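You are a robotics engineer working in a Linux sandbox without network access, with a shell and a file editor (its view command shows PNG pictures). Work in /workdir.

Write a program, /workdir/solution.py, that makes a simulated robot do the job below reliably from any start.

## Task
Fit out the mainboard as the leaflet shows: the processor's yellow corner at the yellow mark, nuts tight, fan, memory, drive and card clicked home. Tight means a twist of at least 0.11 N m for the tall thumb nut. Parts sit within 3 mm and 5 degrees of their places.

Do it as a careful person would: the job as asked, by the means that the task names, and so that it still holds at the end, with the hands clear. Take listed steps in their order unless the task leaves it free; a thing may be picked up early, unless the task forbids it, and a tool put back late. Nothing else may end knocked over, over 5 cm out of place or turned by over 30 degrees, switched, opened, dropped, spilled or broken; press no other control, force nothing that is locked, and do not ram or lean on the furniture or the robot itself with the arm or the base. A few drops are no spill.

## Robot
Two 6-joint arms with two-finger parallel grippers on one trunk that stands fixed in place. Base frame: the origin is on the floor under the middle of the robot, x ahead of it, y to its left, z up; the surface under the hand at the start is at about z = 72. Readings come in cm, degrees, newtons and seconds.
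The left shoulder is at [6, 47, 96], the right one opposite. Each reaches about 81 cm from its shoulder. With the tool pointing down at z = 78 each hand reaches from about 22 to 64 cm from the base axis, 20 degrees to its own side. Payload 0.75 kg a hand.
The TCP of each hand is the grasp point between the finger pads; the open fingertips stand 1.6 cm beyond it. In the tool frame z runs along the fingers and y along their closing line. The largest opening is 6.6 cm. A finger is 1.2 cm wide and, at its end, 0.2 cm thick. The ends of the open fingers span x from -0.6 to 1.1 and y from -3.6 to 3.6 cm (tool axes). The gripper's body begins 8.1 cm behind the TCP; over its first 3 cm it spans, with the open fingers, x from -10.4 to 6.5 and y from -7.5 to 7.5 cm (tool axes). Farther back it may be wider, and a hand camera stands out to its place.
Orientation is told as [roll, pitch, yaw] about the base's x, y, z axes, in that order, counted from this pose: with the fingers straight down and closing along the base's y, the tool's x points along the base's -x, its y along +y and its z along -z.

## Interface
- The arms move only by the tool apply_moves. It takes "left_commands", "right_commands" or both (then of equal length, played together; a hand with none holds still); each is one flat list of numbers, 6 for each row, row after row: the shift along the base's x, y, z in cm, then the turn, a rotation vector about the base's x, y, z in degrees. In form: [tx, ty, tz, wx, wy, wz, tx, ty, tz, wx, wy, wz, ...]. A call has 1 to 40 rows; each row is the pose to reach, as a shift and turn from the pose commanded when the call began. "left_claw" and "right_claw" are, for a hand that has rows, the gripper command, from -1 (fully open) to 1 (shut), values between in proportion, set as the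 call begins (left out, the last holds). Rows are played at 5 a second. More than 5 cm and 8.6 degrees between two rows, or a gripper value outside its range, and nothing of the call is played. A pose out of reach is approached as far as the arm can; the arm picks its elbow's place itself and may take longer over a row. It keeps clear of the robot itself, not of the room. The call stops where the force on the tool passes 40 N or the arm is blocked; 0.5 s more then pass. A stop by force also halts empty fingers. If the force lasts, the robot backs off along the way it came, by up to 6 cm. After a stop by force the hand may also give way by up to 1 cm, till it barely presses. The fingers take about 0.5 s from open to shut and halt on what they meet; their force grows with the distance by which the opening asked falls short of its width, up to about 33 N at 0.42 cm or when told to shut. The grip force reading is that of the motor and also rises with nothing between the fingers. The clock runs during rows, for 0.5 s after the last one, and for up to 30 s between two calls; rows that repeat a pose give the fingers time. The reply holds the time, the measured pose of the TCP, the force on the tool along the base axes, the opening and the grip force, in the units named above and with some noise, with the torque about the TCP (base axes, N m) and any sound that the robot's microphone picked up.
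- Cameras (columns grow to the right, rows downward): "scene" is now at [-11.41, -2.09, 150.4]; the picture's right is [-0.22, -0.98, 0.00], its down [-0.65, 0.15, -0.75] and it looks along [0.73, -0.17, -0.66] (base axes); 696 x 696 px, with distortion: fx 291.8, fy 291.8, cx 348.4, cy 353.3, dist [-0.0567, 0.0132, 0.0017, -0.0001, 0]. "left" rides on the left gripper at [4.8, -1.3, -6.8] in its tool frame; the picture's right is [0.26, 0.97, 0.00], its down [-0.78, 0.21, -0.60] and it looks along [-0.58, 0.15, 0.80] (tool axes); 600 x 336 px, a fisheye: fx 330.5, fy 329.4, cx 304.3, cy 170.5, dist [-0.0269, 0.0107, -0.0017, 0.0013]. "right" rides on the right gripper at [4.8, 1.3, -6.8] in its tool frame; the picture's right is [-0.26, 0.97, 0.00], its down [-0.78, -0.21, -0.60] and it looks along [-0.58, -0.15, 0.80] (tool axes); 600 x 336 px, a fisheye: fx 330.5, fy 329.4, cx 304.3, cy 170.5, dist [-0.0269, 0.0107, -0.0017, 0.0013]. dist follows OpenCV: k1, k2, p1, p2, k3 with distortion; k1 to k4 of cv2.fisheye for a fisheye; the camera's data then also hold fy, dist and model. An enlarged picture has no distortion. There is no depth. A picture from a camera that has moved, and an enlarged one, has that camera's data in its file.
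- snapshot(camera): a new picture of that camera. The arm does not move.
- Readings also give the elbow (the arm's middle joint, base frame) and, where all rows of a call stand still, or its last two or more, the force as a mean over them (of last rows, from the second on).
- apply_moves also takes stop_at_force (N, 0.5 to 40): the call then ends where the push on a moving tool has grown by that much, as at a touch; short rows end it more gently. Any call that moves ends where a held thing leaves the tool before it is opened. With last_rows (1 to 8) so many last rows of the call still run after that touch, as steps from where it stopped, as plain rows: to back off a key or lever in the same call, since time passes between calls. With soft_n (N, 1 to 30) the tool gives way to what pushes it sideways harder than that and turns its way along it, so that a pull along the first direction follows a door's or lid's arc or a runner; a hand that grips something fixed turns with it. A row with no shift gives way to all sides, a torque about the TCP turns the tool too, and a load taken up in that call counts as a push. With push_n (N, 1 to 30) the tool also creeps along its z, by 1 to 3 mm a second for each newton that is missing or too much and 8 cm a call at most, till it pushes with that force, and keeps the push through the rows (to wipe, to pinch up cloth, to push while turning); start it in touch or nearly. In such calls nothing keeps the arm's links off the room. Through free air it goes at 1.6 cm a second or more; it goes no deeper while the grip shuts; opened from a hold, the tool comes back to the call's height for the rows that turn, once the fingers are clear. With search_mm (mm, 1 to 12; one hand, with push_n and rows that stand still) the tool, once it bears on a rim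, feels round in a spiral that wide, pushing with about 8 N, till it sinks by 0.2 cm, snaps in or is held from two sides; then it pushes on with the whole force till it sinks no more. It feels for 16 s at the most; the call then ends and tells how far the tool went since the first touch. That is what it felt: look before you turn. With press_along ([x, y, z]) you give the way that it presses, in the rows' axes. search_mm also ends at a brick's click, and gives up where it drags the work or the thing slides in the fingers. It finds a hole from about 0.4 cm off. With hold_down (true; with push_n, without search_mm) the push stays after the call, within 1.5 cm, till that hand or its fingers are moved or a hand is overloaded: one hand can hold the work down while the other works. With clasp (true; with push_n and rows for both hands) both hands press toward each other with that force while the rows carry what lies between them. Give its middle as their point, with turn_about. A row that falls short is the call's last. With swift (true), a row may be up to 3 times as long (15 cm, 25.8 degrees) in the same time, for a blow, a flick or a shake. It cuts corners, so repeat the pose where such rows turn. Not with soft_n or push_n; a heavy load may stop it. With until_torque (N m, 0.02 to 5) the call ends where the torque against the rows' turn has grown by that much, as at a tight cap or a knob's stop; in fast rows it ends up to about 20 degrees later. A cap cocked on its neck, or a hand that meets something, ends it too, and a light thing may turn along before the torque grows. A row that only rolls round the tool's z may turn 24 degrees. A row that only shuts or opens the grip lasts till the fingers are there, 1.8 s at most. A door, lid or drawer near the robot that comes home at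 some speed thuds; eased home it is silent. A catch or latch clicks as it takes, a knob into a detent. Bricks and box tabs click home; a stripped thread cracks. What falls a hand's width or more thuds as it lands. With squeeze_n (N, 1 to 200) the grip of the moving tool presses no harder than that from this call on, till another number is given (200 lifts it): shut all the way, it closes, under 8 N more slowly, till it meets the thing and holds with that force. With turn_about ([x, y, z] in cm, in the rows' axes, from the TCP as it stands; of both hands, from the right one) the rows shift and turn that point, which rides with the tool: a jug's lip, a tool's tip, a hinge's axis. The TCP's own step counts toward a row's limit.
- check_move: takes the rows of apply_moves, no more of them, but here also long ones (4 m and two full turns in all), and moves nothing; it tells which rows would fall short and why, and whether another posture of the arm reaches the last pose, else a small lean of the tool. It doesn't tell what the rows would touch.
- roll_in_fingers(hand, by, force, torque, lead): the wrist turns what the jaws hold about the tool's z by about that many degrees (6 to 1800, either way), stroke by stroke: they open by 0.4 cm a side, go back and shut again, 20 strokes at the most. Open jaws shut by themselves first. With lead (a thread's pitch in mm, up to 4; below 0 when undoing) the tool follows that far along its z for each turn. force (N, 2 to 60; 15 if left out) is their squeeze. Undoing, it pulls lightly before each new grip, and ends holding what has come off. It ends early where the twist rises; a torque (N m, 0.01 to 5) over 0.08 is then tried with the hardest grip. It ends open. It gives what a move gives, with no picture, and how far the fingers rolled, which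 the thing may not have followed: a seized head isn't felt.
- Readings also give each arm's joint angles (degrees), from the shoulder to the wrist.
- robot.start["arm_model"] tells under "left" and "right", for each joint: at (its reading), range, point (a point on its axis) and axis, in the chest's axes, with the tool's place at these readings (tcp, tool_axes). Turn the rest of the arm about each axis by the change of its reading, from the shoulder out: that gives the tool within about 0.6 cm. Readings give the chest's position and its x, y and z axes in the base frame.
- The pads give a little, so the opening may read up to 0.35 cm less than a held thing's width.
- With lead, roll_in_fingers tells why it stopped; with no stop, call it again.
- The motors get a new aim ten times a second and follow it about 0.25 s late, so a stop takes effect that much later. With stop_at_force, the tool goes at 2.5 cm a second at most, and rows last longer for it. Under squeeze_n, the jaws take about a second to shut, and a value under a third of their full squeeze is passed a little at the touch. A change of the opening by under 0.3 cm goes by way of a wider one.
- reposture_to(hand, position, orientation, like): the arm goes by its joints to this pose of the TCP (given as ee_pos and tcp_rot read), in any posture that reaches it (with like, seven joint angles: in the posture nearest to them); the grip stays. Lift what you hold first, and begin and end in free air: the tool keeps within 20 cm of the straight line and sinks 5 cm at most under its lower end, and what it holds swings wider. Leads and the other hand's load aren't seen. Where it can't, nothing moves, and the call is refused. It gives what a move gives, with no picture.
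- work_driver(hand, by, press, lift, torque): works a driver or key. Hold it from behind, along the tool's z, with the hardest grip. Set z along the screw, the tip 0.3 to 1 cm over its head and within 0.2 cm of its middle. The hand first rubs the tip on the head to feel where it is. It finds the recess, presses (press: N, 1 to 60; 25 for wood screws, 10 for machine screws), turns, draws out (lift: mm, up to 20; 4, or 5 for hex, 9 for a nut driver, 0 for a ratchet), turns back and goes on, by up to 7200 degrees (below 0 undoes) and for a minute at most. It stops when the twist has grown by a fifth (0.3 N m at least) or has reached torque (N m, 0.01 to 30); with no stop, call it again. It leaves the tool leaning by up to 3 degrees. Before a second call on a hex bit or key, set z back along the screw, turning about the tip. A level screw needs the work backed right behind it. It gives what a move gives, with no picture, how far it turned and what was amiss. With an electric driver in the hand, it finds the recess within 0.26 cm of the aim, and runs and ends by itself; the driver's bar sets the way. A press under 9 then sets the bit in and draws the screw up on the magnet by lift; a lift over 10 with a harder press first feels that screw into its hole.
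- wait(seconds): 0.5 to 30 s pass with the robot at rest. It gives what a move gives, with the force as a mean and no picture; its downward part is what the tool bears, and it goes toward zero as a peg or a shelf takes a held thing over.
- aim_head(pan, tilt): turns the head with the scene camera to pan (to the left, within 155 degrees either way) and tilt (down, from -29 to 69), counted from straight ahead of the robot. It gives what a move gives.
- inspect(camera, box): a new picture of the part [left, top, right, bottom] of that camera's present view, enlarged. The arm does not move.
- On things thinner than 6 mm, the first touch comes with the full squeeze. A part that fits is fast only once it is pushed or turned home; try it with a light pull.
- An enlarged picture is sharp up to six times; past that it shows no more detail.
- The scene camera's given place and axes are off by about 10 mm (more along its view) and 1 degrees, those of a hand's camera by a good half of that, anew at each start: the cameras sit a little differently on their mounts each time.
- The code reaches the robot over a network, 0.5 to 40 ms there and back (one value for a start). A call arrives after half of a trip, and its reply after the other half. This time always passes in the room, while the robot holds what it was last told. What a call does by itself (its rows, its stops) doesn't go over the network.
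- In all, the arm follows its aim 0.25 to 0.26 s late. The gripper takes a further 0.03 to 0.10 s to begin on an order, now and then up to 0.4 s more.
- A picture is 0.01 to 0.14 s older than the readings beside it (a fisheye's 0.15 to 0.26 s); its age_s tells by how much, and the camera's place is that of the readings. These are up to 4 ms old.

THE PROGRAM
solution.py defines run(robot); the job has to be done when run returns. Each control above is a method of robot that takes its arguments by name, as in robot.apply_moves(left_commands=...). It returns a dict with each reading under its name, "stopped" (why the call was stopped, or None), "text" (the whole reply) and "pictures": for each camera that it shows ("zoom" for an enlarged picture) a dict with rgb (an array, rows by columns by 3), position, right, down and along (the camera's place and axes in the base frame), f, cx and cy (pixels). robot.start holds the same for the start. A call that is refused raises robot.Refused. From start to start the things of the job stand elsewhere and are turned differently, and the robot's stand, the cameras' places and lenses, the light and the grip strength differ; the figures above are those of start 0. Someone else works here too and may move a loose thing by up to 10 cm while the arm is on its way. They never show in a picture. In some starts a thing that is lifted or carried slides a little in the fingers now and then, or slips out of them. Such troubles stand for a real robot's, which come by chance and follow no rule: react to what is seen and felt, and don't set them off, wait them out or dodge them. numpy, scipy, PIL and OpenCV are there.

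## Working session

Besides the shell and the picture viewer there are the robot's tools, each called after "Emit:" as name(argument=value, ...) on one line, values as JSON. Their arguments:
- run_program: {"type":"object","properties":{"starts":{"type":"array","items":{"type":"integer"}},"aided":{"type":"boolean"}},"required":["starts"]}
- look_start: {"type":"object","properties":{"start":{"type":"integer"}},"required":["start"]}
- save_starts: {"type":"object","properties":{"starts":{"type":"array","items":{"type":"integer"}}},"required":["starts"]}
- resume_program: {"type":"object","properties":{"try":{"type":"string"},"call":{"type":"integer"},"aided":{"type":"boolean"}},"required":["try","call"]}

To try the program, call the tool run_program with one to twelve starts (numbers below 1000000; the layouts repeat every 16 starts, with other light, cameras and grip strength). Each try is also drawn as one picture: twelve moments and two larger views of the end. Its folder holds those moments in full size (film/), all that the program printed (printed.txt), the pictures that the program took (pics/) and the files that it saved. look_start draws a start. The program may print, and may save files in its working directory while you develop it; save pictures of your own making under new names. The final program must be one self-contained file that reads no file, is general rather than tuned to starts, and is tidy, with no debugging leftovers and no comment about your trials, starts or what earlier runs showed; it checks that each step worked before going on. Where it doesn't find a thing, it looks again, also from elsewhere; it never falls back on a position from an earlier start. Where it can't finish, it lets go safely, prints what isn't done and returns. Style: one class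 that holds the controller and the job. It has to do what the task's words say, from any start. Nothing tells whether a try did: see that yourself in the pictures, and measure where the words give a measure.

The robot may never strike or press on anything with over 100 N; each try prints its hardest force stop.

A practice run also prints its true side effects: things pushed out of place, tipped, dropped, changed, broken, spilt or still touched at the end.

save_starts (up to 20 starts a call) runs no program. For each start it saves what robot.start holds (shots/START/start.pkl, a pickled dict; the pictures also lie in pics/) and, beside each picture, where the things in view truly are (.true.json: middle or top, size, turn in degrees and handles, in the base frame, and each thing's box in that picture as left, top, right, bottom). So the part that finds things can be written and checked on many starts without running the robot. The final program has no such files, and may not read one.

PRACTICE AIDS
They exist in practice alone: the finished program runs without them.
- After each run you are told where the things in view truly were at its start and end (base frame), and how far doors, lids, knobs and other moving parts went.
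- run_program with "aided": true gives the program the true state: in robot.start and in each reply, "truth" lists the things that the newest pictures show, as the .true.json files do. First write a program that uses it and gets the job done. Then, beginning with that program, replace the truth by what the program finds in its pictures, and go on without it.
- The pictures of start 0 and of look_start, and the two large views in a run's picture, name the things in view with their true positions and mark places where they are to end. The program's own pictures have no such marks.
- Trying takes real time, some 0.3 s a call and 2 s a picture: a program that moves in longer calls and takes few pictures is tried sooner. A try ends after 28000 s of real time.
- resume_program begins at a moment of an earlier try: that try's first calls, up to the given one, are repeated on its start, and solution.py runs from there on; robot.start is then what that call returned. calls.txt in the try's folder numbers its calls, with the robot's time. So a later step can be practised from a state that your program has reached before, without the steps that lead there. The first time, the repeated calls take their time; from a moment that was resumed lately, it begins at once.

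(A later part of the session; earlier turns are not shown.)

```bash
cd /workdir; ls -la . src dev tools; wc -l src/*
```

```text
.:
total 48
drwxr-xr-x 10 agent agent 4096 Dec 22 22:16 .
drwxr-xr-x 22 root  root  4096 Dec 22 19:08 ..
drwxr-xr-x  2 agent agent 4096 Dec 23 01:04 dev
drwxr-xr-x  2 agent agent 4096 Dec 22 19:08 pics
drwxr-xr-x 55 agent agent 4096 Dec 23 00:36 runs
drwxr-xr-x 18 agent agent 4096 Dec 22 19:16 shots
-rw-r--r--  1 agent agent  426 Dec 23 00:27 solution.py
drwxr-xr-x  2 agent agent 4096 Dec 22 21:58 src
drwxr-xr-x  3 agent agent 4096 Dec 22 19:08 start0
drwxr-xr-x  2 agent agent 4096 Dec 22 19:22 tools
drwxr-xr-x  2 agent agent 4096 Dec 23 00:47 view

dev:
total 83980
drwxr-xr-x  2 agent agent     4096 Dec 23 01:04 .
drwxr-xr-x 10 agent agent     4096 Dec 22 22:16 ..
-rw-r--r--  1 agent agent     2494 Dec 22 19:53 ba.py
-rw-r--r--  1 agent agent     2007 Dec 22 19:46 exp_head.py
-rw-r--r--  1 agent agent     1465 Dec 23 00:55 fake.py
-rw-r--r--  1 agent agent     1564 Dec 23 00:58 found_0.pkl
-rw-r--r--  1 agent agent     1882 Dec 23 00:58 found_1.pkl
-rw-r--r--  1 agent agent     1882 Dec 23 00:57 found_10.pkl
-rw-r--r--  1 agent agent     1882 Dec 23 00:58 found_11.pkl
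-rw-r--r--  1 agent agent     1564 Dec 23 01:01 found_12.pkl
-rw-r--r--  1 agent agent     1882 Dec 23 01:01 found_13.pkl
-rw-r--r--  1 agent agent     1882 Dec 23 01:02 found_14.pkl
-rw-r--r--  1 agent agent     1882 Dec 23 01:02 found_15.pkl
-rw-r--r--  1 agent agent     1882 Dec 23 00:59 found_2.pkl
-rw-r--r--  1 agent agent     1564 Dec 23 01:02 found_3.pkl
-rw-r--r--  1 agent agent     1882 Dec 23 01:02 found_4.pkl
-rw-r--r--  1 agent agent     1882 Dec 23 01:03 found_5.pkl
-rw-r--r--  1 agent agent     1882 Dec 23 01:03 found_6.pkl
-rw-r--r--  1 agent agent     1882 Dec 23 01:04 found_7.pkl
-rw-r--r--  1 agent agent     1882 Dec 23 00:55 found_8.pkl
-rw-r--r--  1 agent agent     1882 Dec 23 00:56 found_9.pkl
-rw-r--r--  1 agent agent     3627 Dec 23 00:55 harness.py
-rw-r--r--  1 agent agent   290494 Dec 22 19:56 kin_obs.pkl
-rw-r--r--  1 agent agent     3299 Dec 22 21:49 lib.py
-rw-r--r--  1 agent agent 68474161 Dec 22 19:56 obs_board.pkl
-rw-r--r--  1 agent agent     5565 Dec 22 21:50 par.json
-rw-r--r--  1 agent agent     2066 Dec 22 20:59 scene_poses.pkl
-rw-r--r--  1 agent agent     3471 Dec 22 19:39 sfm.py
-rw-r--r--  1 agent agent     4826 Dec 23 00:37 survey.pkl
-rw-r--r--  1 agent agent      633 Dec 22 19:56 t1.py
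-rw-r--r--  1 agent agent      893 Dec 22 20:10 t10.py
-rw-r--r--  1 agent agent      286 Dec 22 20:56 t11.py
-rw-r--r--  1 agent agent     1063 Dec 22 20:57 t12.py
-rw-r--r--  1 agent agent     1430 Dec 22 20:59 t13.py
-rw-r--r--  1 agent agent      878 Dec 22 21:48 t14.py
-rw-r--r--  1 agent agent     1547 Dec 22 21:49 t15.py
-rw-r--r--  1 agent agent     1259 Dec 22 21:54 t16.py
-rw-r--r--  1 agent agent      728 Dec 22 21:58 t17.py
-rw-r--r--  1 agent agent     1163 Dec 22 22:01 t18.py
-rw-r--r--  1 agent agent      564 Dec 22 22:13 t19.py
-rw-r--r--  1 agent agent      894 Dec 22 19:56 t2.py
-rw-r--r--  1 agent agent      929 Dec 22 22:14 t20.py
-rw-r--r--  1 agent agent     1041 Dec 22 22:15 t21.py
-rw-r--r--  1 agent agent      746 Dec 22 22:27 t22.py
-rw-r--r--  1 agent agent      922 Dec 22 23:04 t23.py
-rw-r--r--  1 agent agent      475 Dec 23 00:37 t24.py
-rw-r--r--  1 agent agent      725 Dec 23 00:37 t25.py
-rw-r--r--  1 agent agent     1562 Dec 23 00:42 t26.py
-rw-r--r--  1 agent agent      888 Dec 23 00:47 t27.py
-rw-r--r--  1 agent agent     1388 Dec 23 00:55 t28.py
-rw-r--r--  1 agent agent     1887 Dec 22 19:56 t3.py
-rw-r--r--  1 agent agent      404 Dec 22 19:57 t4.py
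-rw-r--r--  1 agent agent      844 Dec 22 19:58 t5.py
-rw-r--r--  1 agent agent     1293 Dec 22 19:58 t6.py
-rw-r--r--  1 agent agent      574 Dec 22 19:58 t7.py
-rw-r--r--  1 agent agent     3026 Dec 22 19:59 t8.py
-rw-r--r--  1 agent agent      685 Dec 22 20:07 t9.py
-rw-r--r--  1 agent agent 16990382 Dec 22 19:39 views.pkl

src:
total 108
drwxr-xr-x  2 agent agent  4096 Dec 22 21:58 .
drwxr-xr-x 10 agent agent  4096 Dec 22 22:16 ..
-rw-r--r--  1 agent agent  2137 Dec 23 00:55 a_geo.py
-rw-r--r--  1 agent agent  6534 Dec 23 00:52 b_solids.py
-rw-r--r--  1 agent agent  8048 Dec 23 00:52 c_models.py
-rw-r--r--  1 agent agent 16590 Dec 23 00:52 d_vision.py
-rw-r--r--  1 agent agent  3257 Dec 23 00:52 e_arm.py
-rw-r--r--  1 agent agent  3733 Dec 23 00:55 e_parts.py
-rw-r--r--  1 agent agent 22554 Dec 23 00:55 f_class.py
-rw-r--r--  1 agent agent 24744 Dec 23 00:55 g_handle.py

tools:
total 12
drwxr-xr-x  2 agent agent 4096 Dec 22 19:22 .
drwxr-xr-x 10 agent agent 4096 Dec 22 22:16 ..
-rw-r--r--  1 agent agent  722 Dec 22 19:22 mont.py
   73 src/a_geo.py
  129 src/b_solids.py
  143 src/c_models.py
  282 src/d_vision.py
   60 src/e_arm.py
   58 src/e_parts.py
  397 src/f_class.py
  418 src/g_handle.py
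 1560 total
```

```bash
cd /workdir; cat src/a_*.py src/b_*.py
```

```text
from types import SimpleNamespace as Record

import cv2
import numpy as np
from scipy.spatial import ConvexHull
from scipy.spatial.transform import Rotation

# ---------------------------------------------------------------- poses (4 x 4, cm)

X, Y, Z = np.eye(3)
DEG = np.pi / 180


def pose(at=(0, 0, 0), turn=(0, 0, 0)):
    """A pose from a place and a rotation, given as a matrix or as a rotation vector in degrees."""
    turn = np.array(turn, float)
    T = np.eye(4)
    T[:3, :3] = turn if turn.ndim == 2 else Rotation.from_rotvec(turn, degrees=True).as_matrix()
    T[:3, 3] = at
    return T


def offset(step):
    return pose(step[:3], step[3:])


def inv(T):
    return np.linalg.inv(T)


def unit(v):
    return v / (np.linalg.norm(v, axis=-1, keepdims=True) + 1e-12)


def place(T, points):
    return np.asarray(points, float) @ T[:3, :3].T + T[:3, 3]


def nudge(T, step):
    """T shifted by step[:3] and turned about its own origin by step[3:] (degrees), in the outer axes."""
    moved = pose(turn=step[3:]) @ T
    moved[..., :3, 3] = T[..., :3, 3] + step[:3]
    return moved


def step_to(goal, T):
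    """The step that nudges T to goal."""
    turn = Rotation.from_matrix(goal[:3, :3] @ T[:3, :3].T).as_rotvec(degrees=True)
    return np.r_[goal[:3, 3] - T[:3, 3], turn]


def shifted(T, by):
    return pose(by) @ T


def spread(shift, turn):
    """The covariance of a step, from standard deviations in cm and degrees."""
    return np.diag(np.r_[np.broadcast_to(shift, 3), np.broadcast_to(turn, 3)].astype(float) ** 2)


def cross_matrix(v):
    return np.cross(np.asarray(v)[..., None, :], -np.eye(3))


def lever(offset):
    """Turns a step about one point into the same motion as a step about a point offset from it."""
    return np.block([[np.eye(3), -DEG * cross_matrix(offset)], [np.zeros((3, 3)), np.eye(3)]])


def spread_about(pivot, T, axes, shift, turn):
    """The covariance of steps of T when it may shift along the axes of another pose, and turn about them at a pivot."""
    carry = lever(T[:3, 3] - pivot) @ np.kron(np.eye(2), axes[:3, :3])
    return carry @ spread(shift, turn) @ carry.T

# ---------------------------------------------------------------- shapes made of convex solids

FACES = 26


def box(x, y, z, colour):
    """A box between the given limits; a single number stands for plus and minus that."""
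    x, y, z = [(-v, v) if np.isscalar(v) else v for v in (x, y, z)]
    return np.array([[a, b, c] for a in x for b in y for c in z], float), colour


def prism(outline, z, colour):
    return np.array([[a, b, c] for a, b in outline for c in z], float), colour


def disc(radius, z, colour, sides=FACES - 2):
    angles = np.arange(sides) * 2 * np.pi / sides
    return prism(radius * np.c_[np.cos(angles), np.sin(angles)], z, colour)


def moved(solids, at=(0, 0, 0), turn=(0, 0, 0)):
    T = pose(at, turn)
    return [(place(T, corners), colour) for corners, colour in solids]


def copies(solids, places):
    return [s for at in places for s in moved(solids, (*at, 0))]


def shape(solids, spacing=0.05):
    """Prepares solids for ray casting (face planes) and for fitting (points along their edges)."""
    planes, edges, first = [], [], 0
    for corners, _ in solids:
        hull = ConvexHull(corners)
        faces = hull.equations[np.unique(hull.equations.round(5), axis=0, return_index=True)[1]]
        planes.append(np.r_[faces, np.repeat(faces[:1], FACES - len(faces), 0)])
        for f, others in enumerate(hull.neighbors):
            for k, g in enumerate(others):
                a, b = hull.equations[[f, g], :3]
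                if g > f and a @ b < 0.9999:
                    edges.append([*(first + np.delete(hull.simplices[f], k)), *a, *b])
        first += len(corners)
    corners, edges = np.concatenate([c for c, _ in solids]), np.array(edges)
    ends = edges[:, :2].astype(int)
    run = corners[ends[:, 1]] - corners[ends[:, 0]]
    length = np.linalg.norm(run, axis=1)
    count = np.maximum(length / spacing, 1).astype(int) * (length > 0.03)
    edge = np.repeat(np.arange(len(edges)), count)
    part = (np.arange(len(edge)) - (np.cumsum(count) - count)[edge] + 0.5) / count[edge]
    low, high = (np.array([pick(c, 0) for c, _ in solids]) for pick in (np.min, np.max))
    centre = (low.min(0) + high.max(0)) / 2
    radius = np.linalg.norm(corners - centre, axis=1).max()
    return Record(planes=np.array(planes), colours=np.array([c for _, c in solids], float), low=low, high=high,
                  centre=centre, radius=radius, grain=max(radius / 14, 0.25),
                  solids=[c for c, _ in solids], corners=corners, points=corners[ends[edge, 0]] + part[:, None] * run[edge],
                  ends=ends[edge], part=part,  #DEV
                  along=unit(run)[edge], weight=(length / np.maximum(count, 1))[edge],
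                  normals=edges[edge, 2:].reshape(-1, 2, 3))


def cast(form, eye, rays):
    """Where rays from eye first meet a shape: the multiple of each ray, the solid and the face's normal."""
    rays32 = np.where(np.abs(rays) < 1e-9, 1e-9, rays).astype(np.float32)
    near, far = np.zeros((len(rays), len(form.low)), np.float32), np.float32(np.inf)
    for k in range(3):
        a, b = ((side[:, k] - eye[k]).astype(np.float32) / rays32[:, k, None] for side in (form.low, form.high))
        near, far = np.maximum(near, np.minimum(a, b)), np.minimum(far, np.maximum(a, b))
    ray, solid = np.nonzero(near <= far + 1e-5)
    slope = np.einsum('pfk,pk->pf', form.planes[solid, :, :3], rays[ray])
    slope[np.abs(slope) < 1e-12] = 1e-12
    reach = -(form.planes[..., :3] @ eye + form.planes[..., 3])[solid] / slope
    entry = np.where(slope < 0, reach, -np.inf)
    face, depth = entry.argmax(1), entry.max(1)
    hit = np.flatnonzero((depth > 0) & (depth <= np.where(slope > 0, reach, np.inf).min(1)))
    hit = hit[np.argsort(-depth[hit])]
    out = Record(depth=np.full(len(rays), np.inf), solid=np.full(len(rays), -1), normal=np.zeros((len(rays), 3)))
    out.depth[ray[hit]], out.solid[ray[hit]] = depth[hit], solid[hit]
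    out.normal[ray[hit]] = form.planes[solid[hit], face[hit], :3]
    return out


def distance(form, T, points, wide=1.0):
    """How near the points come to the boxes round a shape's solids; level distances count `wide` times less."""
    points = place(inv(T), points)
    scale = np.where(np.abs(T[2, :3]) > 0.7, 1, 1 / wide)
    points = points[(np.maximum(form.low.min(0) - points, points - form.high.max(0)) * scale).max(1) < 3]
    out = np.maximum(form.low - points[:, None], points[:, None] - form.high) * scale
    return np.min(np.linalg.norm(out.clip(0), axis=2) + out.max(2).clip(None, 0), initial=3)


def apart(form, T, points):
    """The least by which the points lie outside a shape's solids."""
    return (form.planes[..., :3] @ place(inv(T), points).T + form.planes[..., 3:]).max(1).min()


def skin(form):
    """Points on the box round a shape, about a centimetre apart along its edges."""
    low, high = form.low.min(0), form.high.max(0)
    grid = np.stack(np.meshgrid(*(np.linspace(a, b, int(b - a) + 2) for a, b in zip(low, high))), -1).reshape(-1, 3)
    return grid[((grid == low) | (grid == high)).sum(1) > 1]


def height_map(things):
    """The heights of things (shape, pose) over the table, in cells of a millimetre."""
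    heights = np.zeros((1200, 600), np.float32)
    for corners in sorted((place(T, c) for form, T in things for c in form.solids), key=lambda c: c[:, 2].max()):
        outline = cv2.convexHull((corners[:, :2] * 10 + (300, 600)).round().astype(np.int32))
        cv2.fillConvexPoly(heights, outline, float(corners[:, 2].max()))
    return heights


def height_at(heights, points):
    cells = (points[..., :2] * 10 + (300, 600)).round().astype(int)
    return heights[cells[..., 1].clip(0, 1199), cells[..., 0].clip(0, 599)]


def lower_along(form, T, ray, heights):
    """T moved along a ray to the nearest place where the shape rests on the heights."""
    corners = place(T, form.corners)
    low, high = corners.min(0), corners.max(0)
    eye = (low + high) / 2 - 500 * Z
    rays = np.stack(np.meshgrid(*(np.arange(a, b, 0.15) for a, b in zip(low[:2], high[:2])), low[2]), -1).reshape(-1, 3) - eye
    depth = cast(form, place(inv(T), eye), rays @ T[:3, :3]).depth
    under = eye + (rays * depth.clip(0, 9)[:, None])[np.isfinite(depth)]
    moves = np.arange(low[2] - 12, low[2] + 0.3, 0.03)[:, None] * ray / -ray[2]
    points = under + moves[:, None]
    free = np.percentile(points[..., 2] - height_at(heights, points), 1, axis=1) > 0
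    return shifted(T, min(moves[:-1][free[:-1] & ~free[1:]], key=np.linalg.norm, default=np.zeros(3)))
```

```bash
cd /workdir; cat src/c_*.py src/d_*.py
```

```text
# ---------------------------------------------------------------- the kit (cm; colours are RGB and 1 if matt, 0 if shiny)

GREEN, BLUE, BLACK, GREY = (35, 100, 65, 1), (85, 115, 150, 1), (35, 35, 35, 1), (85, 85, 85, 1)
WHITE, YELLOW, RED, METAL = (215, 212, 205, 1), (230, 175, 25, 1), (150, 35, 35, 1), (170, 170, 170, 0)
BRASS, NAVY, ORANGE, AZURE = (185, 160, 55, 1), (25, 55, 150, 1), (225, 145, 30, 1), (45, 115, 205, 1)
SCARLET, SLATE, ALLOY = (190, 50, 25, 1), (62, 62, 72, 1), (175, 175, 178, 1)

TABLE, KIT_TOP, BOARD_TOP = 72, 1.2, 3.2
SOCKET, STUDS, CARD_SLOT, DRIVE_PORT = (2.6, 1.4), (3, 3.9), (-6.8, 3), (-8, -6)
MEMORY_SLOTS = (1.6, -6.8), (1.6, -9.2)
PEDESTAL, DRIVE_HOLDER, CARD_HOLDER = (-3.3, 19), (-7.8, -35), (4.25, -24.55)
STICK_HOLDERS = (-10.3, -23.5), (-5.3, -23.5)
CUPS = [(-10.8, 20 + 4.2 * k) for k in range(4)]
HOLDERS = np.array([*CUPS, *STICK_HOLDERS, DRIVE_HOLDER, CARD_HOLDER])
REGIONS = [np.array([-3, y, KIT_TOP]) for y in (0, 29, -29)]
TIP, OPEN = np.array([.36, 0, 1.5]), 6.6


def slot(half_length, half_width, height, lip, groove, colour):
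    """A connector along x: two walls whose inner sides slope down to a groove."""
    wall = [(groove, 0), (half_width, 0), (half_width, height), (lip, height), (groove, height - 1.5 * (lip - groove))]
    wall = moved([prism(wall, (-half_length, half_length), colour)], turn=np.c_[Y, Z, X])
    ends = copies([box(0.08, groove, (0, height - 0.05), colour)], [(k * (half_length - 0.08), 0) for k in (1, -1)])
    return wall + moved(wall, turn=180 * Z) + ends


def corner_guides(outer, inner, start, z, colour):
    """Four angle pieces round a square."""
    pair = [box((start, outer), (inner, outer), z, colour), box((inner, outer), (start, inner), z, colour)]
    return [s for k in range(4) for s in moved(pair, turn=90 * k * Z)]


def square(x, y):
    return [(a * x, b * y) for a in (1, -1) for b in (1, -1)]


def mainboard():
    """The mainboard on its tray; the origin is on the table under its middle."""
    stud = [disc(.355, (0, .96), METAL, 6), disc(.19, (.96, 2.2), METAL)]
    socket = [box(2.2, 2.2, (0, .41), BLACK), *corner_guides(2.2, 1.91, 1, (.41, .68), BLACK)]
    parts = moved(socket + copies(stud, square(*STUDS)), (*SOCKET, 0))
    parts += copies(slot(7, .41, .73, .21, .1, WHITE), MEMORY_SLOTS)
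    parts += moved(slot(4.6, .41, .77, .23, .1, NAVY), (*CARD_SLOT, 0), 90 * Z)
    parts += moved(slot(1.09, .54, .76, .35, .22, SCARLET), (*DRIVE_PORT, 0), 90 * Z)
    parts += [prism([(-.65, 4.65), (.56, 4.65), (-.65, 3.44)], (0, .02), YELLOW)]
    parts += moved([disc(1.1, (0, .33), BLACK), disc(1, (.33, .41), METAL)], (-4, 5, 0))
    parts += [box((-4.9, -2.9), (-2.7, .3), (0, .7), METAL), box((.5, 5.5), (-11.3, -10.5), (0, 1), BLACK)]
    for x, y, half in ((-5, 9, .45), (-7.8, 9.8, .35), (-4, -4.5, .4), (-8.2, -3.6, .3), (-7, -9.5, .5)):
        parts += moved([box(half, half, (0, .1), BLACK)], (x, y, 0))
    parts += copies([box(.39, .39, (0, .58), GREY)], [(8.4, -1.9 + 1.25 * k) for k in range(7)])
    parts += copies([disc(.3, (0, .79), (*BLACK[:3], 0))], [(-.8 + 1.3 * k, 7.9) for k in range(7)])
    parts += copies([disc(.29, (0, .12), METAL)], square(8.9, 10.8))
    for x, height in (((-2.4, -.4), 2.8), ((.5, 2.7), 1.4), ((3.3, 5.3), 2.6), ((5.9, 7.7), 2.8)):
        parts += [box(x, (9.2, 11.4), (0, height), METAL)]
    return [box(10.25, 12.25, (KIT_TOP, 1.9), GREY), box(9.55, 11.45, (BOARD_TOP - .16, BOARD_TOP), GREEN),
            *moved(parts, BOARD_TOP * Z)]


def kit_board():
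    """The blue board with its holders, in the mainboard's frame."""
    holders = copies([disc(.89, (0, 1.2), BLACK)], CUPS) + copies([box(1.16, 1.16, (0, 1), BLACK)], [PEDESTAL])
    holders += copies([box(.9, 7.55, (0, .66), BLACK)], STICK_HOLDERS)
    holders += copies([box(.73, 1.66, (0, .66), BLACK)], [DRIVE_HOLDER])
    holders += copies([box(.92, 5.15, (0, .66), BLACK), box((-1.73, -.52), (-5.8, 4.2), (0, 1.15), BLACK)], [CARD_HOLDER])
    return [box((-14.3, 10.7), 39, (KIT_TOP - .01, KIT_TOP), BLUE), *moved(holders, KIT_TOP * Z)]


def processor():
    return [box(1.872, 1.872, (0, .17), (25, 80, 45, 1)), box(1.605, 1.605, (.17, .46), WHITE),
            prism([(-1.555, 1.555), (-.59, 1.555), (-1.555, .59)], (.46, .47), YELLOW)]


def heatsink():
    plate, fins = .45, 2.42
    return [box(3.7, 4.7, (0, plate), (*ALLOY[:3], 0)), box(2.82, 2.82, (plate, fins), (105, 105, 105, 0)),
            *copies([disc(.29, (plate - .01, plate + .003), (*GREY[:3], 0))], square(*STUDS)),
            *corner_guides(2.82, 2.56, 1.75, (fins, 2.9), BLACK)]


def nut():
    return [disc(.45, (0, 2.5), (115, 100, 35, 1)), disc(.8, (2.5, 3.71), (140, 122, 45, 1)), disc(.71, (3.71, 3.8), BRASS),
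            disc(.24, (3.79, 3.803), BLACK)]


def fan():
    frame = square(2.5, 2.28) + square(2.28, 2.5)
    return [prism(frame, (0, 1.5), WHITE), disc(2.36, (1.49, 1.502), (130, 128, 125, 0)),
            disc(.8, (1.49, 1.504), AZURE), *copies([disc(.2, (1.49, 1.503), BLACK)], square(2, 2))]


def stick():
    """A memory stick along x, its label at -x."""
    rib = [box(.195, .365, (2.93, 3.625), (45, 40, 42, 1))]
    return [box(6.65, .08, (0, .78), BLACK), box(6.57, .35, (.78, 3.61), RED), box((-6.16, -3.78), .365, (2.04, 3.625), WHITE),
            *copies(rib, [(-1.98 + .797 * k, 0) for k in range(11)])]


def drive():
    """The drive, its label toward -x."""
    return [box(.2, .9, (0, .78), BLACK), box(.4, 1.3, (.78, 3.6), AZURE), box(.41, 1.09, (1.27, 3.13), WHITE)]


def card():
    """The graphics card: the origin is under the middle of its contacts, the bracket at +y, the fan toward -x."""
    rotor = [disc(2, (0, .01), (25, 25, 25, 0)), disc(.675, (0, .02), (130, 140, 155, 0))]
    return [box(.08, (-7, 7.9), (.65, 6.2), (42, 46, 42, 1)), box(.08, 4.25, (0, .65), (120, 95, 35, 0)),
            box((-1.41, -.08), (-6.56, 5), (1.27, 5.93), SLATE), box((-1.15, -.33), (-5.61, 4.04), (5.93, 5.94), ORANGE),
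            box((-1.57, .18), (7.9, 8), (.4, 7), METAL), box((-.73, -.08), (6.68, 7.9), (2.79, 4), METAL),
            *moved(rotor, (-1.41, -1.19, 3.5), -90 * Y)]


def fingers(gap):
    """Both fingers, in the tool's frame."""
    tip = [(x, y, 1.5) for x in (-.14, .86) for y in (0, .17)]
    wedge = np.array(tip + [(x, y, -4) for x in (-2.15, 1.94) for y in (.57, 2.66)])
    root = box((-2.3, 1.93), (.61, 2.72), (-8.1, -4), BLACK)[0]
    bulge = place(pose((1.64, 0, -5), -90 * X), disc(1.09, (.61, 2.72), BLACK, 12)[0])
    return [((corners + gap / 2 * Y) * [1, side, 1], BLACK) for side in (1, -1) for corners in (wedge, root, bulge)]


def gripper(gap):
    """The fingers, and the body behind them with its camera and its motor."""
    return fingers(gap) + [box(3.3, 7.5, (-12, -8.1), BLACK), box((3.3, 6.6), 2.7, (-9.5, -6.3), BLACK),
                           box((-10.6, -3.3), 2.5, (-15, -8.3), BLACK), box(4, 4, (-23, -12), BLACK)]


def surroundings():
    """The table, the bulk of the kit and the mainboard, and the leaflet and whatever else stands behind them."""
    return [box(90, 90, (-9, 0), WHITE), box((-14.3, 10.7), 39, (0, KIT_TOP), BLUE), box(9.55, 11.45, (0, BOARD_TOP), GREEN),
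            box((16, 60), 90, (0, 9), WHITE), box((19, 60), 90, (9, 40), WHITE)]


def gripper_points(gap):
    """Points on the outside of a gripper, for collision checks."""
    finger = [(x + k * dx, gap / 2 + y + k * dy, 1.55 - k) for k in (0, .4, .8, 1.3, 2, 3, 4.2, 5.5)
              for x, dx in ((-.2, -.37), (.36, 0), (.92, .2)) for y, dy in ((0, .1), (.2, .45))]
    finger += [(x, gap / 2 + y, z) for x in (-2.3, 2.8) for y in (.6, 2.7) for z in (-5, -8)]
    body = [(x, y, z) for x in (-3.3, 0, 3.3) for y in np.linspace(-7.5, 7.5, 7) for z in (-8.1, -12)]
    body += [(x, y, z) for x in (4, 6.6) for y in (-2.7, 0, 2.7) for z in (-6.3, -9.5)]
    body += [(x, y, z) for x in (-6, -8.2, -10.6) for y in (-2.5, 0, 2.5) for z in (-8.3, -15)]
    body += [(x, y, -23) for x, y in square(4, 4)]
    return np.r_[finger, np.array(finger) * [1, -1, 1], body]

# ---------------------------------------------------------------- fitting shapes to pictures


def view_of(picture):
    """A picture with its lens and its camera's pose as the robot gives it."""
    u, _, v = np.linalg.svd(np.c_[picture['right'], picture['down'], picture['along']])
    return Record(rgb=np.asarray(picture['rgb'], np.float32), pose=pose(picture['position'], u @ v),
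                  f=np.array([picture['f'], picture.get('fy', picture['f'])]),
                  centre=np.array([picture['cx'], picture['cy']]), blurred={},
                  model=picture.get('model'), dist=picture.get('dist'), gain=np.ones(3), jaws=None)


def project(view, points):
    seen = (points - view.pose[:3, 3]) @ view.pose[:3, :3]
    flat = seen[..., :2] / np.maximum(seen[..., 2:], 1e-3)
    r2 = np.minimum((flat ** 2).sum(-1, keepdims=True), 1e4) + 1e-12
    if view.model == 'fisheye':
        angle = np.arctan(np.sqrt(r2))
        flat = flat * angle * np.polyval([*view.dist[::-1], 1], angle ** 2) / np.sqrt(r2)
    elif view.model:
        k1, k2, p1, p2, k3 = view.dist
        flat = flat * (np.polyval([k3, k2, k1, 1], r2) + 2 * (flat @ [p2, p1])[..., None]) + r2 * [p2, p1]
    return view.centre + view.f * flat


def in_picture(view, pixels, margin=3):
    return ((pixels > margin) & (pixels < np.array(view.rgb.shape[1::-1]) - 1 - margin)).all(-1)


def frame(view, points):
    """A square box in the picture round the given points, as far as it has room."""
    pixels, size = project(view, np.asarray(points, float)), np.array(view.rgb.shape[1::-1])
    low, high = pixels.min(0).clip(0, size), pixels.max(0).clip(0, size)
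    half = np.minimum(max((high - low).max(), size[0] / 12) / 2, size / 2)
    middle = ((low + high) / 2).clip(half, size - half)
    return [int(v) for v in (*(middle - half), *(middle + half))]


def colours_at(view, pixels, blur=0.6):
    if blur not in view.blurred:
        view.blurred[blur] = cv2.GaussianBlur(view.rgb, (0, 0), blur)
    rows = pixels.reshape(len(pixels), -1, 2).astype(np.float32)
    found = cv2.remap(view.blurred[blur], rows, None, cv2.INTER_LINEAR, borderMode=cv2.BORDER_REPLICATE)
    return found.reshape(*pixels.shape[:-1], 3)


def look_along(view, things, rays):
    """The nearest of the things (shape, pose) on each ray: its number, depth, normal and shaded colour."""
    out = Record(thing=np.full(len(rays), -1), depth=np.full(len(rays), np.inf),
                 normal=np.zeros((len(rays), 3)), colour=np.zeros((len(rays), 4)))
    for k, (form, T) in enumerate(things):
        hit = cast(form, place(inv(T), view.pose[:3, 3]), rays @ T[:3, :3])
        nearer = hit.depth < out.depth
        out.thing[nearer], out.depth[nearer] = k, hit.depth[nearer]
        out.normal[nearer], out.colour[nearer] = hit.normal[nearer] @ T[:3, :3].T, form.colours[hit.solid[nearer]]
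    out.colour[:, :3] *= 0.65 + 0.35 * out.normal[:, 2:].clip(0, 1)
    return out


def outline(view, form, T, others=(), side=1.2, count=700):
    """Points on the edges that a shape at T shows, with the colours to expect `side` pixels to either side."""
    eye = view.pose[:3, 3]
    facing = np.einsum('nfk,nk->nf', form.normals, place(inv(T), eye) - form.points) > 0
    sharp = (form.normals[:, 0] * form.normals[:, 1]).sum(1) < 0.9
    index = np.flatnonzero((facing[:, 0] != facing[:, 1]) | (facing[:, 0] & sharp))
    points, along = place(T, form.points[index]), form.along[index] @ T[:3, :3].T
    pixels = project(view, points)
    run = (project(view, points + 0.01 * along) - pixels) / 0.01
    length = np.cumsum(np.linalg.norm(run, axis=1) * form.weight[index] * in_picture(view, pixels))
    gap = max(2.0, length[-1] / (2.5 * count))
    keep = np.flatnonzero(np.diff(length // gap, prepend=0))
    index, points, along, pixels, run = (a[keep] for a in (index, points, along, pixels, run))
    across, rays = unit(run[:, ::-1] * [1, -1]), points - eye
    aside = unit(np.cross(rays, along)) * 0.01
    aside *= side / ((project(view, points + aside) - pixels) * across).sum(1, keepdims=True)
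    met = look_along(view, [(form, T), *others], np.r_[rays, rays + aside, rays - aside])
    thing, depth = met.thing.reshape(3, -1), met.depth.reshape(3, -1)
    normal, colour = met.normal.reshape(3, -1, 3), met.colour.reshape(3, -1, 4)
    slack = 1 - 0.04 / np.linalg.norm(rays, axis=1)
    differ = (np.abs(colour[1] - colour[2]).sum(1) > 1) | ((normal[1] * normal[2]).sum(1) < 0.8)
    covered = ((thing[1:] > 0) & (depth[1:] < 1 - 12 * (1 - slack))).any(0)
    ok = (depth[0] > slack) & (differ | (thing[1] != thing[2])) & ~covered
    contrast = (colour[1, :, :3] - colour[2, :, :3]) * view.gain
    known = (colour[1:, :, 3] > 0).all(0) & (np.linalg.norm(contrast, axis=1) > 45)
    return Record(index=index[ok], points=points[ok], pixels=pixels[ok], across=across[ok], gap=gap,
                  contrast=(unit(contrast) * known[:, None])[ok], own=(thing[1:] == 0)[:, ok], colour=colour[1:, ok])


def sensitivity(view, edges, centre):
    """How the edge points move in the picture (2 x 6 each) as their shape is nudged about centre."""
    slopes = np.stack([project(view, edges.points + 0.01 * axis) - edges.pixels for axis in (X, Y, Z)], -1) / 0.01
    return np.concatenate([slopes, -DEG * slopes @ cross_matrix(edges.points - centre)], -1)


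def strength(change, contrast):
    """The size of a change of colour, counting only the expected direction where there is one."""
    size = np.sqrt((change ** 2).sum(-1))
    return np.where(contrast.any(-1), (change * contrast).sum(-1).clip(0), 0.8 * size)


def edge_marks(view, edges, reach):
    """For each edge point, the offsets and weights of the best few picture edges along its normal."""
    offsets = np.arange(-reach - 1.5, reach + 1.6, 0.5)
    line = edges.pixels[:, None] + offsets[:, None] * edges.across[:, None]
    along = edges.across[:, None, ::-1] * [1, -1]
    profile = sum(colours_at(view, line + k * along) for k in (-1.5, 0, 1.5)) / 3
    rise = strength(profile[:, 2:] - profile[:, :-2], edges.contrast[:, None])
    before, peak, after = rise[:, :-2], rise[:, 1:-1], rise[:, 2:]
    weight = peak / (peak + 2.5 + 0.04 * profile[:, 2:-2].mean(-1)) * ((peak >= before) & (peak > after))
    where = offsets[2:-2] + 0.25 * ((after - before) / np.maximum(2 * peak - before - after, 1e-6)).clip(-1, 1)
    best = np.argsort(-weight, 1)[:, :4]
    return np.take_along_axis(where, best, 1), np.take_along_axis(weight, best, 1) ** 2


def share_out(where, weight, width):
    """Shares each edge point among its marks: how far it is trusted, and the offset it asks for."""
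    like = weight * np.exp(-0.5 * (where / width) ** 2)
    total = like.sum(1) + 1e-12
    return total / (total + 0.12), (like * where).sum(1) / total


def refine(view, form, T, prior, cov, others=(), reaches=(6, 3, 2)):
    """Draws a shape from T onto the picture's edges, held by a prior pose with covariance cov."""
    stiff = inv(cov)
    for reach in reaches:
        edges = outline(view, form, T, others)
        if len(edges.index) < 12:
            return Record(pose=T, cov=cov, support=0.0, count=0, seen=0.0, score=0.0)
        where, weight = edge_marks(view, edges, reach)
        slopes = np.einsum('nk,nkj->nj', edges.across, sensitivity(view, edges, T[:3, 3]))
        off, step = step_to(T, prior), np.zeros(6)
        worth = min(edges.gap / 6, 1.0)
        for width in np.geomspace(reach / 2, max(reach / 5, 0.6), 7):
            trust, ask = share_out(where - (slopes @ step)[:, None], weight, width)
            info = (slopes.T * trust) @ slopes * worth / width ** 2
            step += np.linalg.solve(info + stiff, slopes.T @ (trust * ask) * worth / width ** 2 - stiff @ (off + step))
        T = nudge(T, step)
    agree = (weight * np.exp(-0.5 * ((where - (slopes @ step)[:, None]) / 0.7) ** 2)).max(1)
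    agree = agree / (agree + 0.12) * 1.12
    strain = (off + step) @ stiff @ (off + step)
    return Record(pose=T, cov=inv(info / 4 + stiff), info=info / 4, support=agree.mean(), count=len(agree),
                  seen=agree.sum() * edges.gap, score=agree.mean() - 0.002 * strain)


def match(view, edges, pixels, side):
    """How well the edges fit when put at each row of pixels, judged at a blur of about `side` pixels."""
    a, b = (colours_at(view, pixels + k * side * edges.across, 0.6 * side) for k in (1, -1))
    rise = strength(a - b, edges.contrast.astype(np.float32))
    return (rise / (rise + 8 + 0.08 * (a + b).mean(-1))).mean(1)


def fit(view, form, prior, cov, others=(), tries=3):
    """Finds a shape near its prior pose, searching as widely as the covariance asks."""
    edges = outline(view, form, prior, others, count=150)
    if len(edges.index) < 12:
        return refine(view, form, prior, prior, cov, others)
    root = np.linalg.cholesky(cov)
    doubt = np.sqrt(((sensitivity(view, edges, prior[:3, 3]) @ root) ** 2).sum((1, 2)).mean())
    starts = [prior]
    if doubt > 2.5:
        side = round(float(np.clip(doubt / 5, 1.5, 5)), 1)
        edges = outline(view, form, prior, others, side, 200)
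        slopes = sensitivity(view, edges, prior[:3, 3]) @ root
        random = np.random.default_rng(0)
        draws, scale = random.normal(size=(2500, 6)) * 1.3, 1.3 * side / doubt
        for _ in range(4):
            pixels = edges.pixels + np.tensordot(draws, slopes, (1, 2))
            value = match(view, edges, pixels, side) - 0.001 * (draws ** 2).sum(1)
            leaders = []
            for _ in range(10):
                leaders.append(value.argmax())
                value[np.abs(pixels[:, ::8] - pixels[leaders[-1], ::8]).mean((1, 2)) < 0.8 * side] = -1
            best = draws[leaders]
            draws = np.r_[best, np.repeat(best, 60, 0) + random.normal(size=(600, 6)) * scale]
            scale *= 0.7
        starts += [nudge(prior, root @ draw) for draw in best[:tries]]
    best = max((refine(view, form, T, prior, cov, others, (5, 3)) for T in starts), key=lambda found: found.score)
    return refine(view, form, best.pose, prior, cov, others, (2,))



def likeness(seen, colour):
    """How well seen colours suit a surface's colour, with room for shade and gloss."""
    seen, shiny, colour = seen + 20, 1 - colour[..., 3], colour[..., :3] + 20
    hue = ((unit(seen) - unit(colour)) ** 2).sum(-1) / 0.13 ** 2
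    shade = np.log(seen.sum(-1) / colour.sum(-1)) / (0.4 + 0.3 * shiny)
    return np.exp(-0.5 * (hue + shade ** 2))


def balance(view, things, others):
    """Finds the picture's colour cast from the matt surfaces of things that are known to be in it."""
    rays = np.stack(np.meshgrid(*[np.linspace(-1, 1, 30)] * 2, 1), -1).reshape(-1, 3) * [*(view.centre / view.f), 1]
    rays = rays @ view.pose[:3, :3].T
    met, pixels = look_along(view, [*things, *others], rays), project(view, view.pose[:3, 3] + rays)
    matt = (met.thing >= 0) & (met.thing < len(things)) & (met.colour[:, 3] > 0) & in_picture(view, pixels)
    if matt.sum() > 80:
        view.gain = np.median(colours_at(view, pixels[matt]) / met.colour[matt, :3], 0)


def pattern(view, form, T, side, others=(), count=40):
    """What a shape at T looks like from afar: spots on it with their colours, and pairs of spots across its rim."""
    eye, corners = view.pose[:3, 3], place(T, form.corners)
    centre = (corners.min(0) + corners.max(0)) / 2
    right = unit(np.cross(view.pose[:3, 1], centre - eye))
    steps = np.linspace(-1, 1, 48) * (np.linalg.norm(corners - centre, axis=1).max() + 2 * side)
    rays = (centre - eye + steps[:, None] * right + steps[:, None, None] * unit(np.cross(centre - eye, right))).reshape(-1, 3)
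    met, random = look_along(view, [(form, T), *others], rays), np.random.default_rng(0)
    own, cell = (met.thing == 0) & in_picture(view, project(view, eye + rays)), steps[1] - steps[0]
    layers = (np.c_[own, met.colour, met.depth.clip(0, 9)] * own[:, None]).reshape(48, 48, -1)
    layers = cv2.GaussianBlur(layers, (0, 0), 0.6 * side / cell)
    cover, slope = layers[..., 0].ravel(), np.reshape(np.gradient(layers[..., 0]), (2, -1)).T
    mean = layers.reshape(len(rays), -1)[:, 1:] / cover.clip(1e-9)[:, None]
    inner = np.flatnonzero(own & (cover > 0.85 * cover.max()))
    rim = np.flatnonzero(own & (np.linalg.norm(slope, axis=1) > 0.7 * np.abs(slope).max()))
    if min(len(inner), len(rim)) < 8:
        return None
    rarity = np.linalg.norm(mean[inner, :3] - np.median(mean[inner, :3], 0), axis=1) + 25
    inner, rim = random.choice(inner, count, p=rarity / rarity.sum()), random.choice(rim, count)
    inward = unit(slope[rim]) @ [unit(rays[48] - rays[0]), right]
    points = eye + rays * mean[:, 4:]
    return Record(points=np.r_[points[inner], points[rim] + inward * (side - cell / 2), points[rim] - inward * (side + cell / 2)],
                  colour=mean[inner, :4].astype('f'), blur=round(0.6 * side * view.f[0] / np.linalg.norm(centre - eye), 1))


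def resemblance(view, look, pixels):
    """How well a pattern fits when its spots are put at each row of pixels."""
    inner, within, without = np.split(colours_at(view, pixels, look.blur) / view.gain.astype('f'), 3, 1)
    rise = np.sqrt(((within - without) ** 2).sum(-1))
    rim = (rise / (rise + 10 + 0.1 * (within + without).mean(-1))).mean(1)
    a, b = (np.log(c + 20) - np.log(c + 20).mean(-2, keepdims=True) for c in (inner, look.colour[:, :3]))
    agree = ((a * b).mean((1, 2)) + 0.01) / np.sqrt(((a ** 2).mean((1, 2)) + 0.01) * ((b ** 2).mean() + 0.01))
    return likeness(inner, look.colour).mean(1) * rim * (0.3 + 0.7 * agree.clip(0)) * in_picture(view, pixels).mean(1)


def painted(view, things):
    """A copy of a view with the given things painted over."""
    view = Record(**vars(view) | dict(rgb=view.rgb.copy(), blurred={}))
    for corners in (place(T, corners) for form, T in things for corners in form.solids):
        hull = cv2.convexHull(project(view, corners).clip(-9999, 9999).round().astype(np.int32))
        cv2.fillConvexPoly(view.rgb, hull, (view.gain * BLUE[:3]).tolist())
    return view


def judge(view, form, guess, narrow, wide, others):
    """Fits a shape near a guess, within the narrow covariance unless the wide one does much better, and scores its looks."""
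    finds = [fit(view, form, guess, cov, others) for cov in (narrow, wide)]
    for found in finds:
        look = pattern(view, form, found.pose, form.grain / 2, others, 150)
        found.score = found.support * resemblance(view, look, project(view, look.points)[None])[0] if look else 0
    finds[0].rival = finds[1].rival = [(round(f.support, 2), round(float(f.score), 2)) for f in finds]  #DEV
    return finds[int(finds[1].score * finds[1].support > 1.2 * finds[0].score * finds[0].support)]


def search(view, form, turns, period, middle, reach, others=()):
    """Looks all over a square for a shape in any of the turns and at any yaw, at about the height of the square's middle."""
    centre, radius, cell = form.centre, form.radius, form.grain
    steps = np.arange(-reach, reach, 1.3 * cell)
    spots = middle + np.stack(np.meshgrid(steps, steps, 0), -1).reshape(-1, 3)
    spots = spots[in_picture(view, project(view, spots))]
    pixels = project(view, spots)
    slopes = np.stack([project(view, spots + axis) - pixels for axis in (X, Y, Z)], 1)
    poses, values, bare = [], [], painted(view, others)
    for turn in turns if len(spots) else []:
        for yaw in np.linspace(0, period, int(period * DEG * radius / cell / 2.2) + 1, endpoint=False):
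            T = pose(turn=yaw * Z) @ pose(turn=turn)
            T[:3, 3] = -(place(T, centre) * [1, 1, 0] + place(T, form.corners).min(0) * Z)
            look = pattern(view, form, shifted(T, middle), cell)
            if look:
                poses.append(T)
                values.append(resemblance(bare, look, (pixels[:, None] + (look.points - middle) @ slopes).astype('f')))
    values, best = np.array(values), Record(score=0)
        if best.score > (0.28 if tried < 4 else 0.22) or values.max(initial=0) < 0.2:
            break
        t, s = np.unravel_index(values.argmax(), values.shape)
        alike = np.array([np.linalg.norm(step_to(T, poses[t])[3:]) < 25 for T in poses])
        values[np.ix_(alike, np.linalg.norm(spots - spots[s], axis=1) < 0.4 * radius)] = 0
        level, tilted = (spread(1.5 * cell, (tilt, tilt, 5)) for tilt in (0.3, 9))
        best = max(best, judge(view, form, shifted(poses[t], spots[s]), level, tilted, others), key=lambda found: found.score)
        best.tried = getattr(best, 'tried', tried)  #DEV
    return best
```

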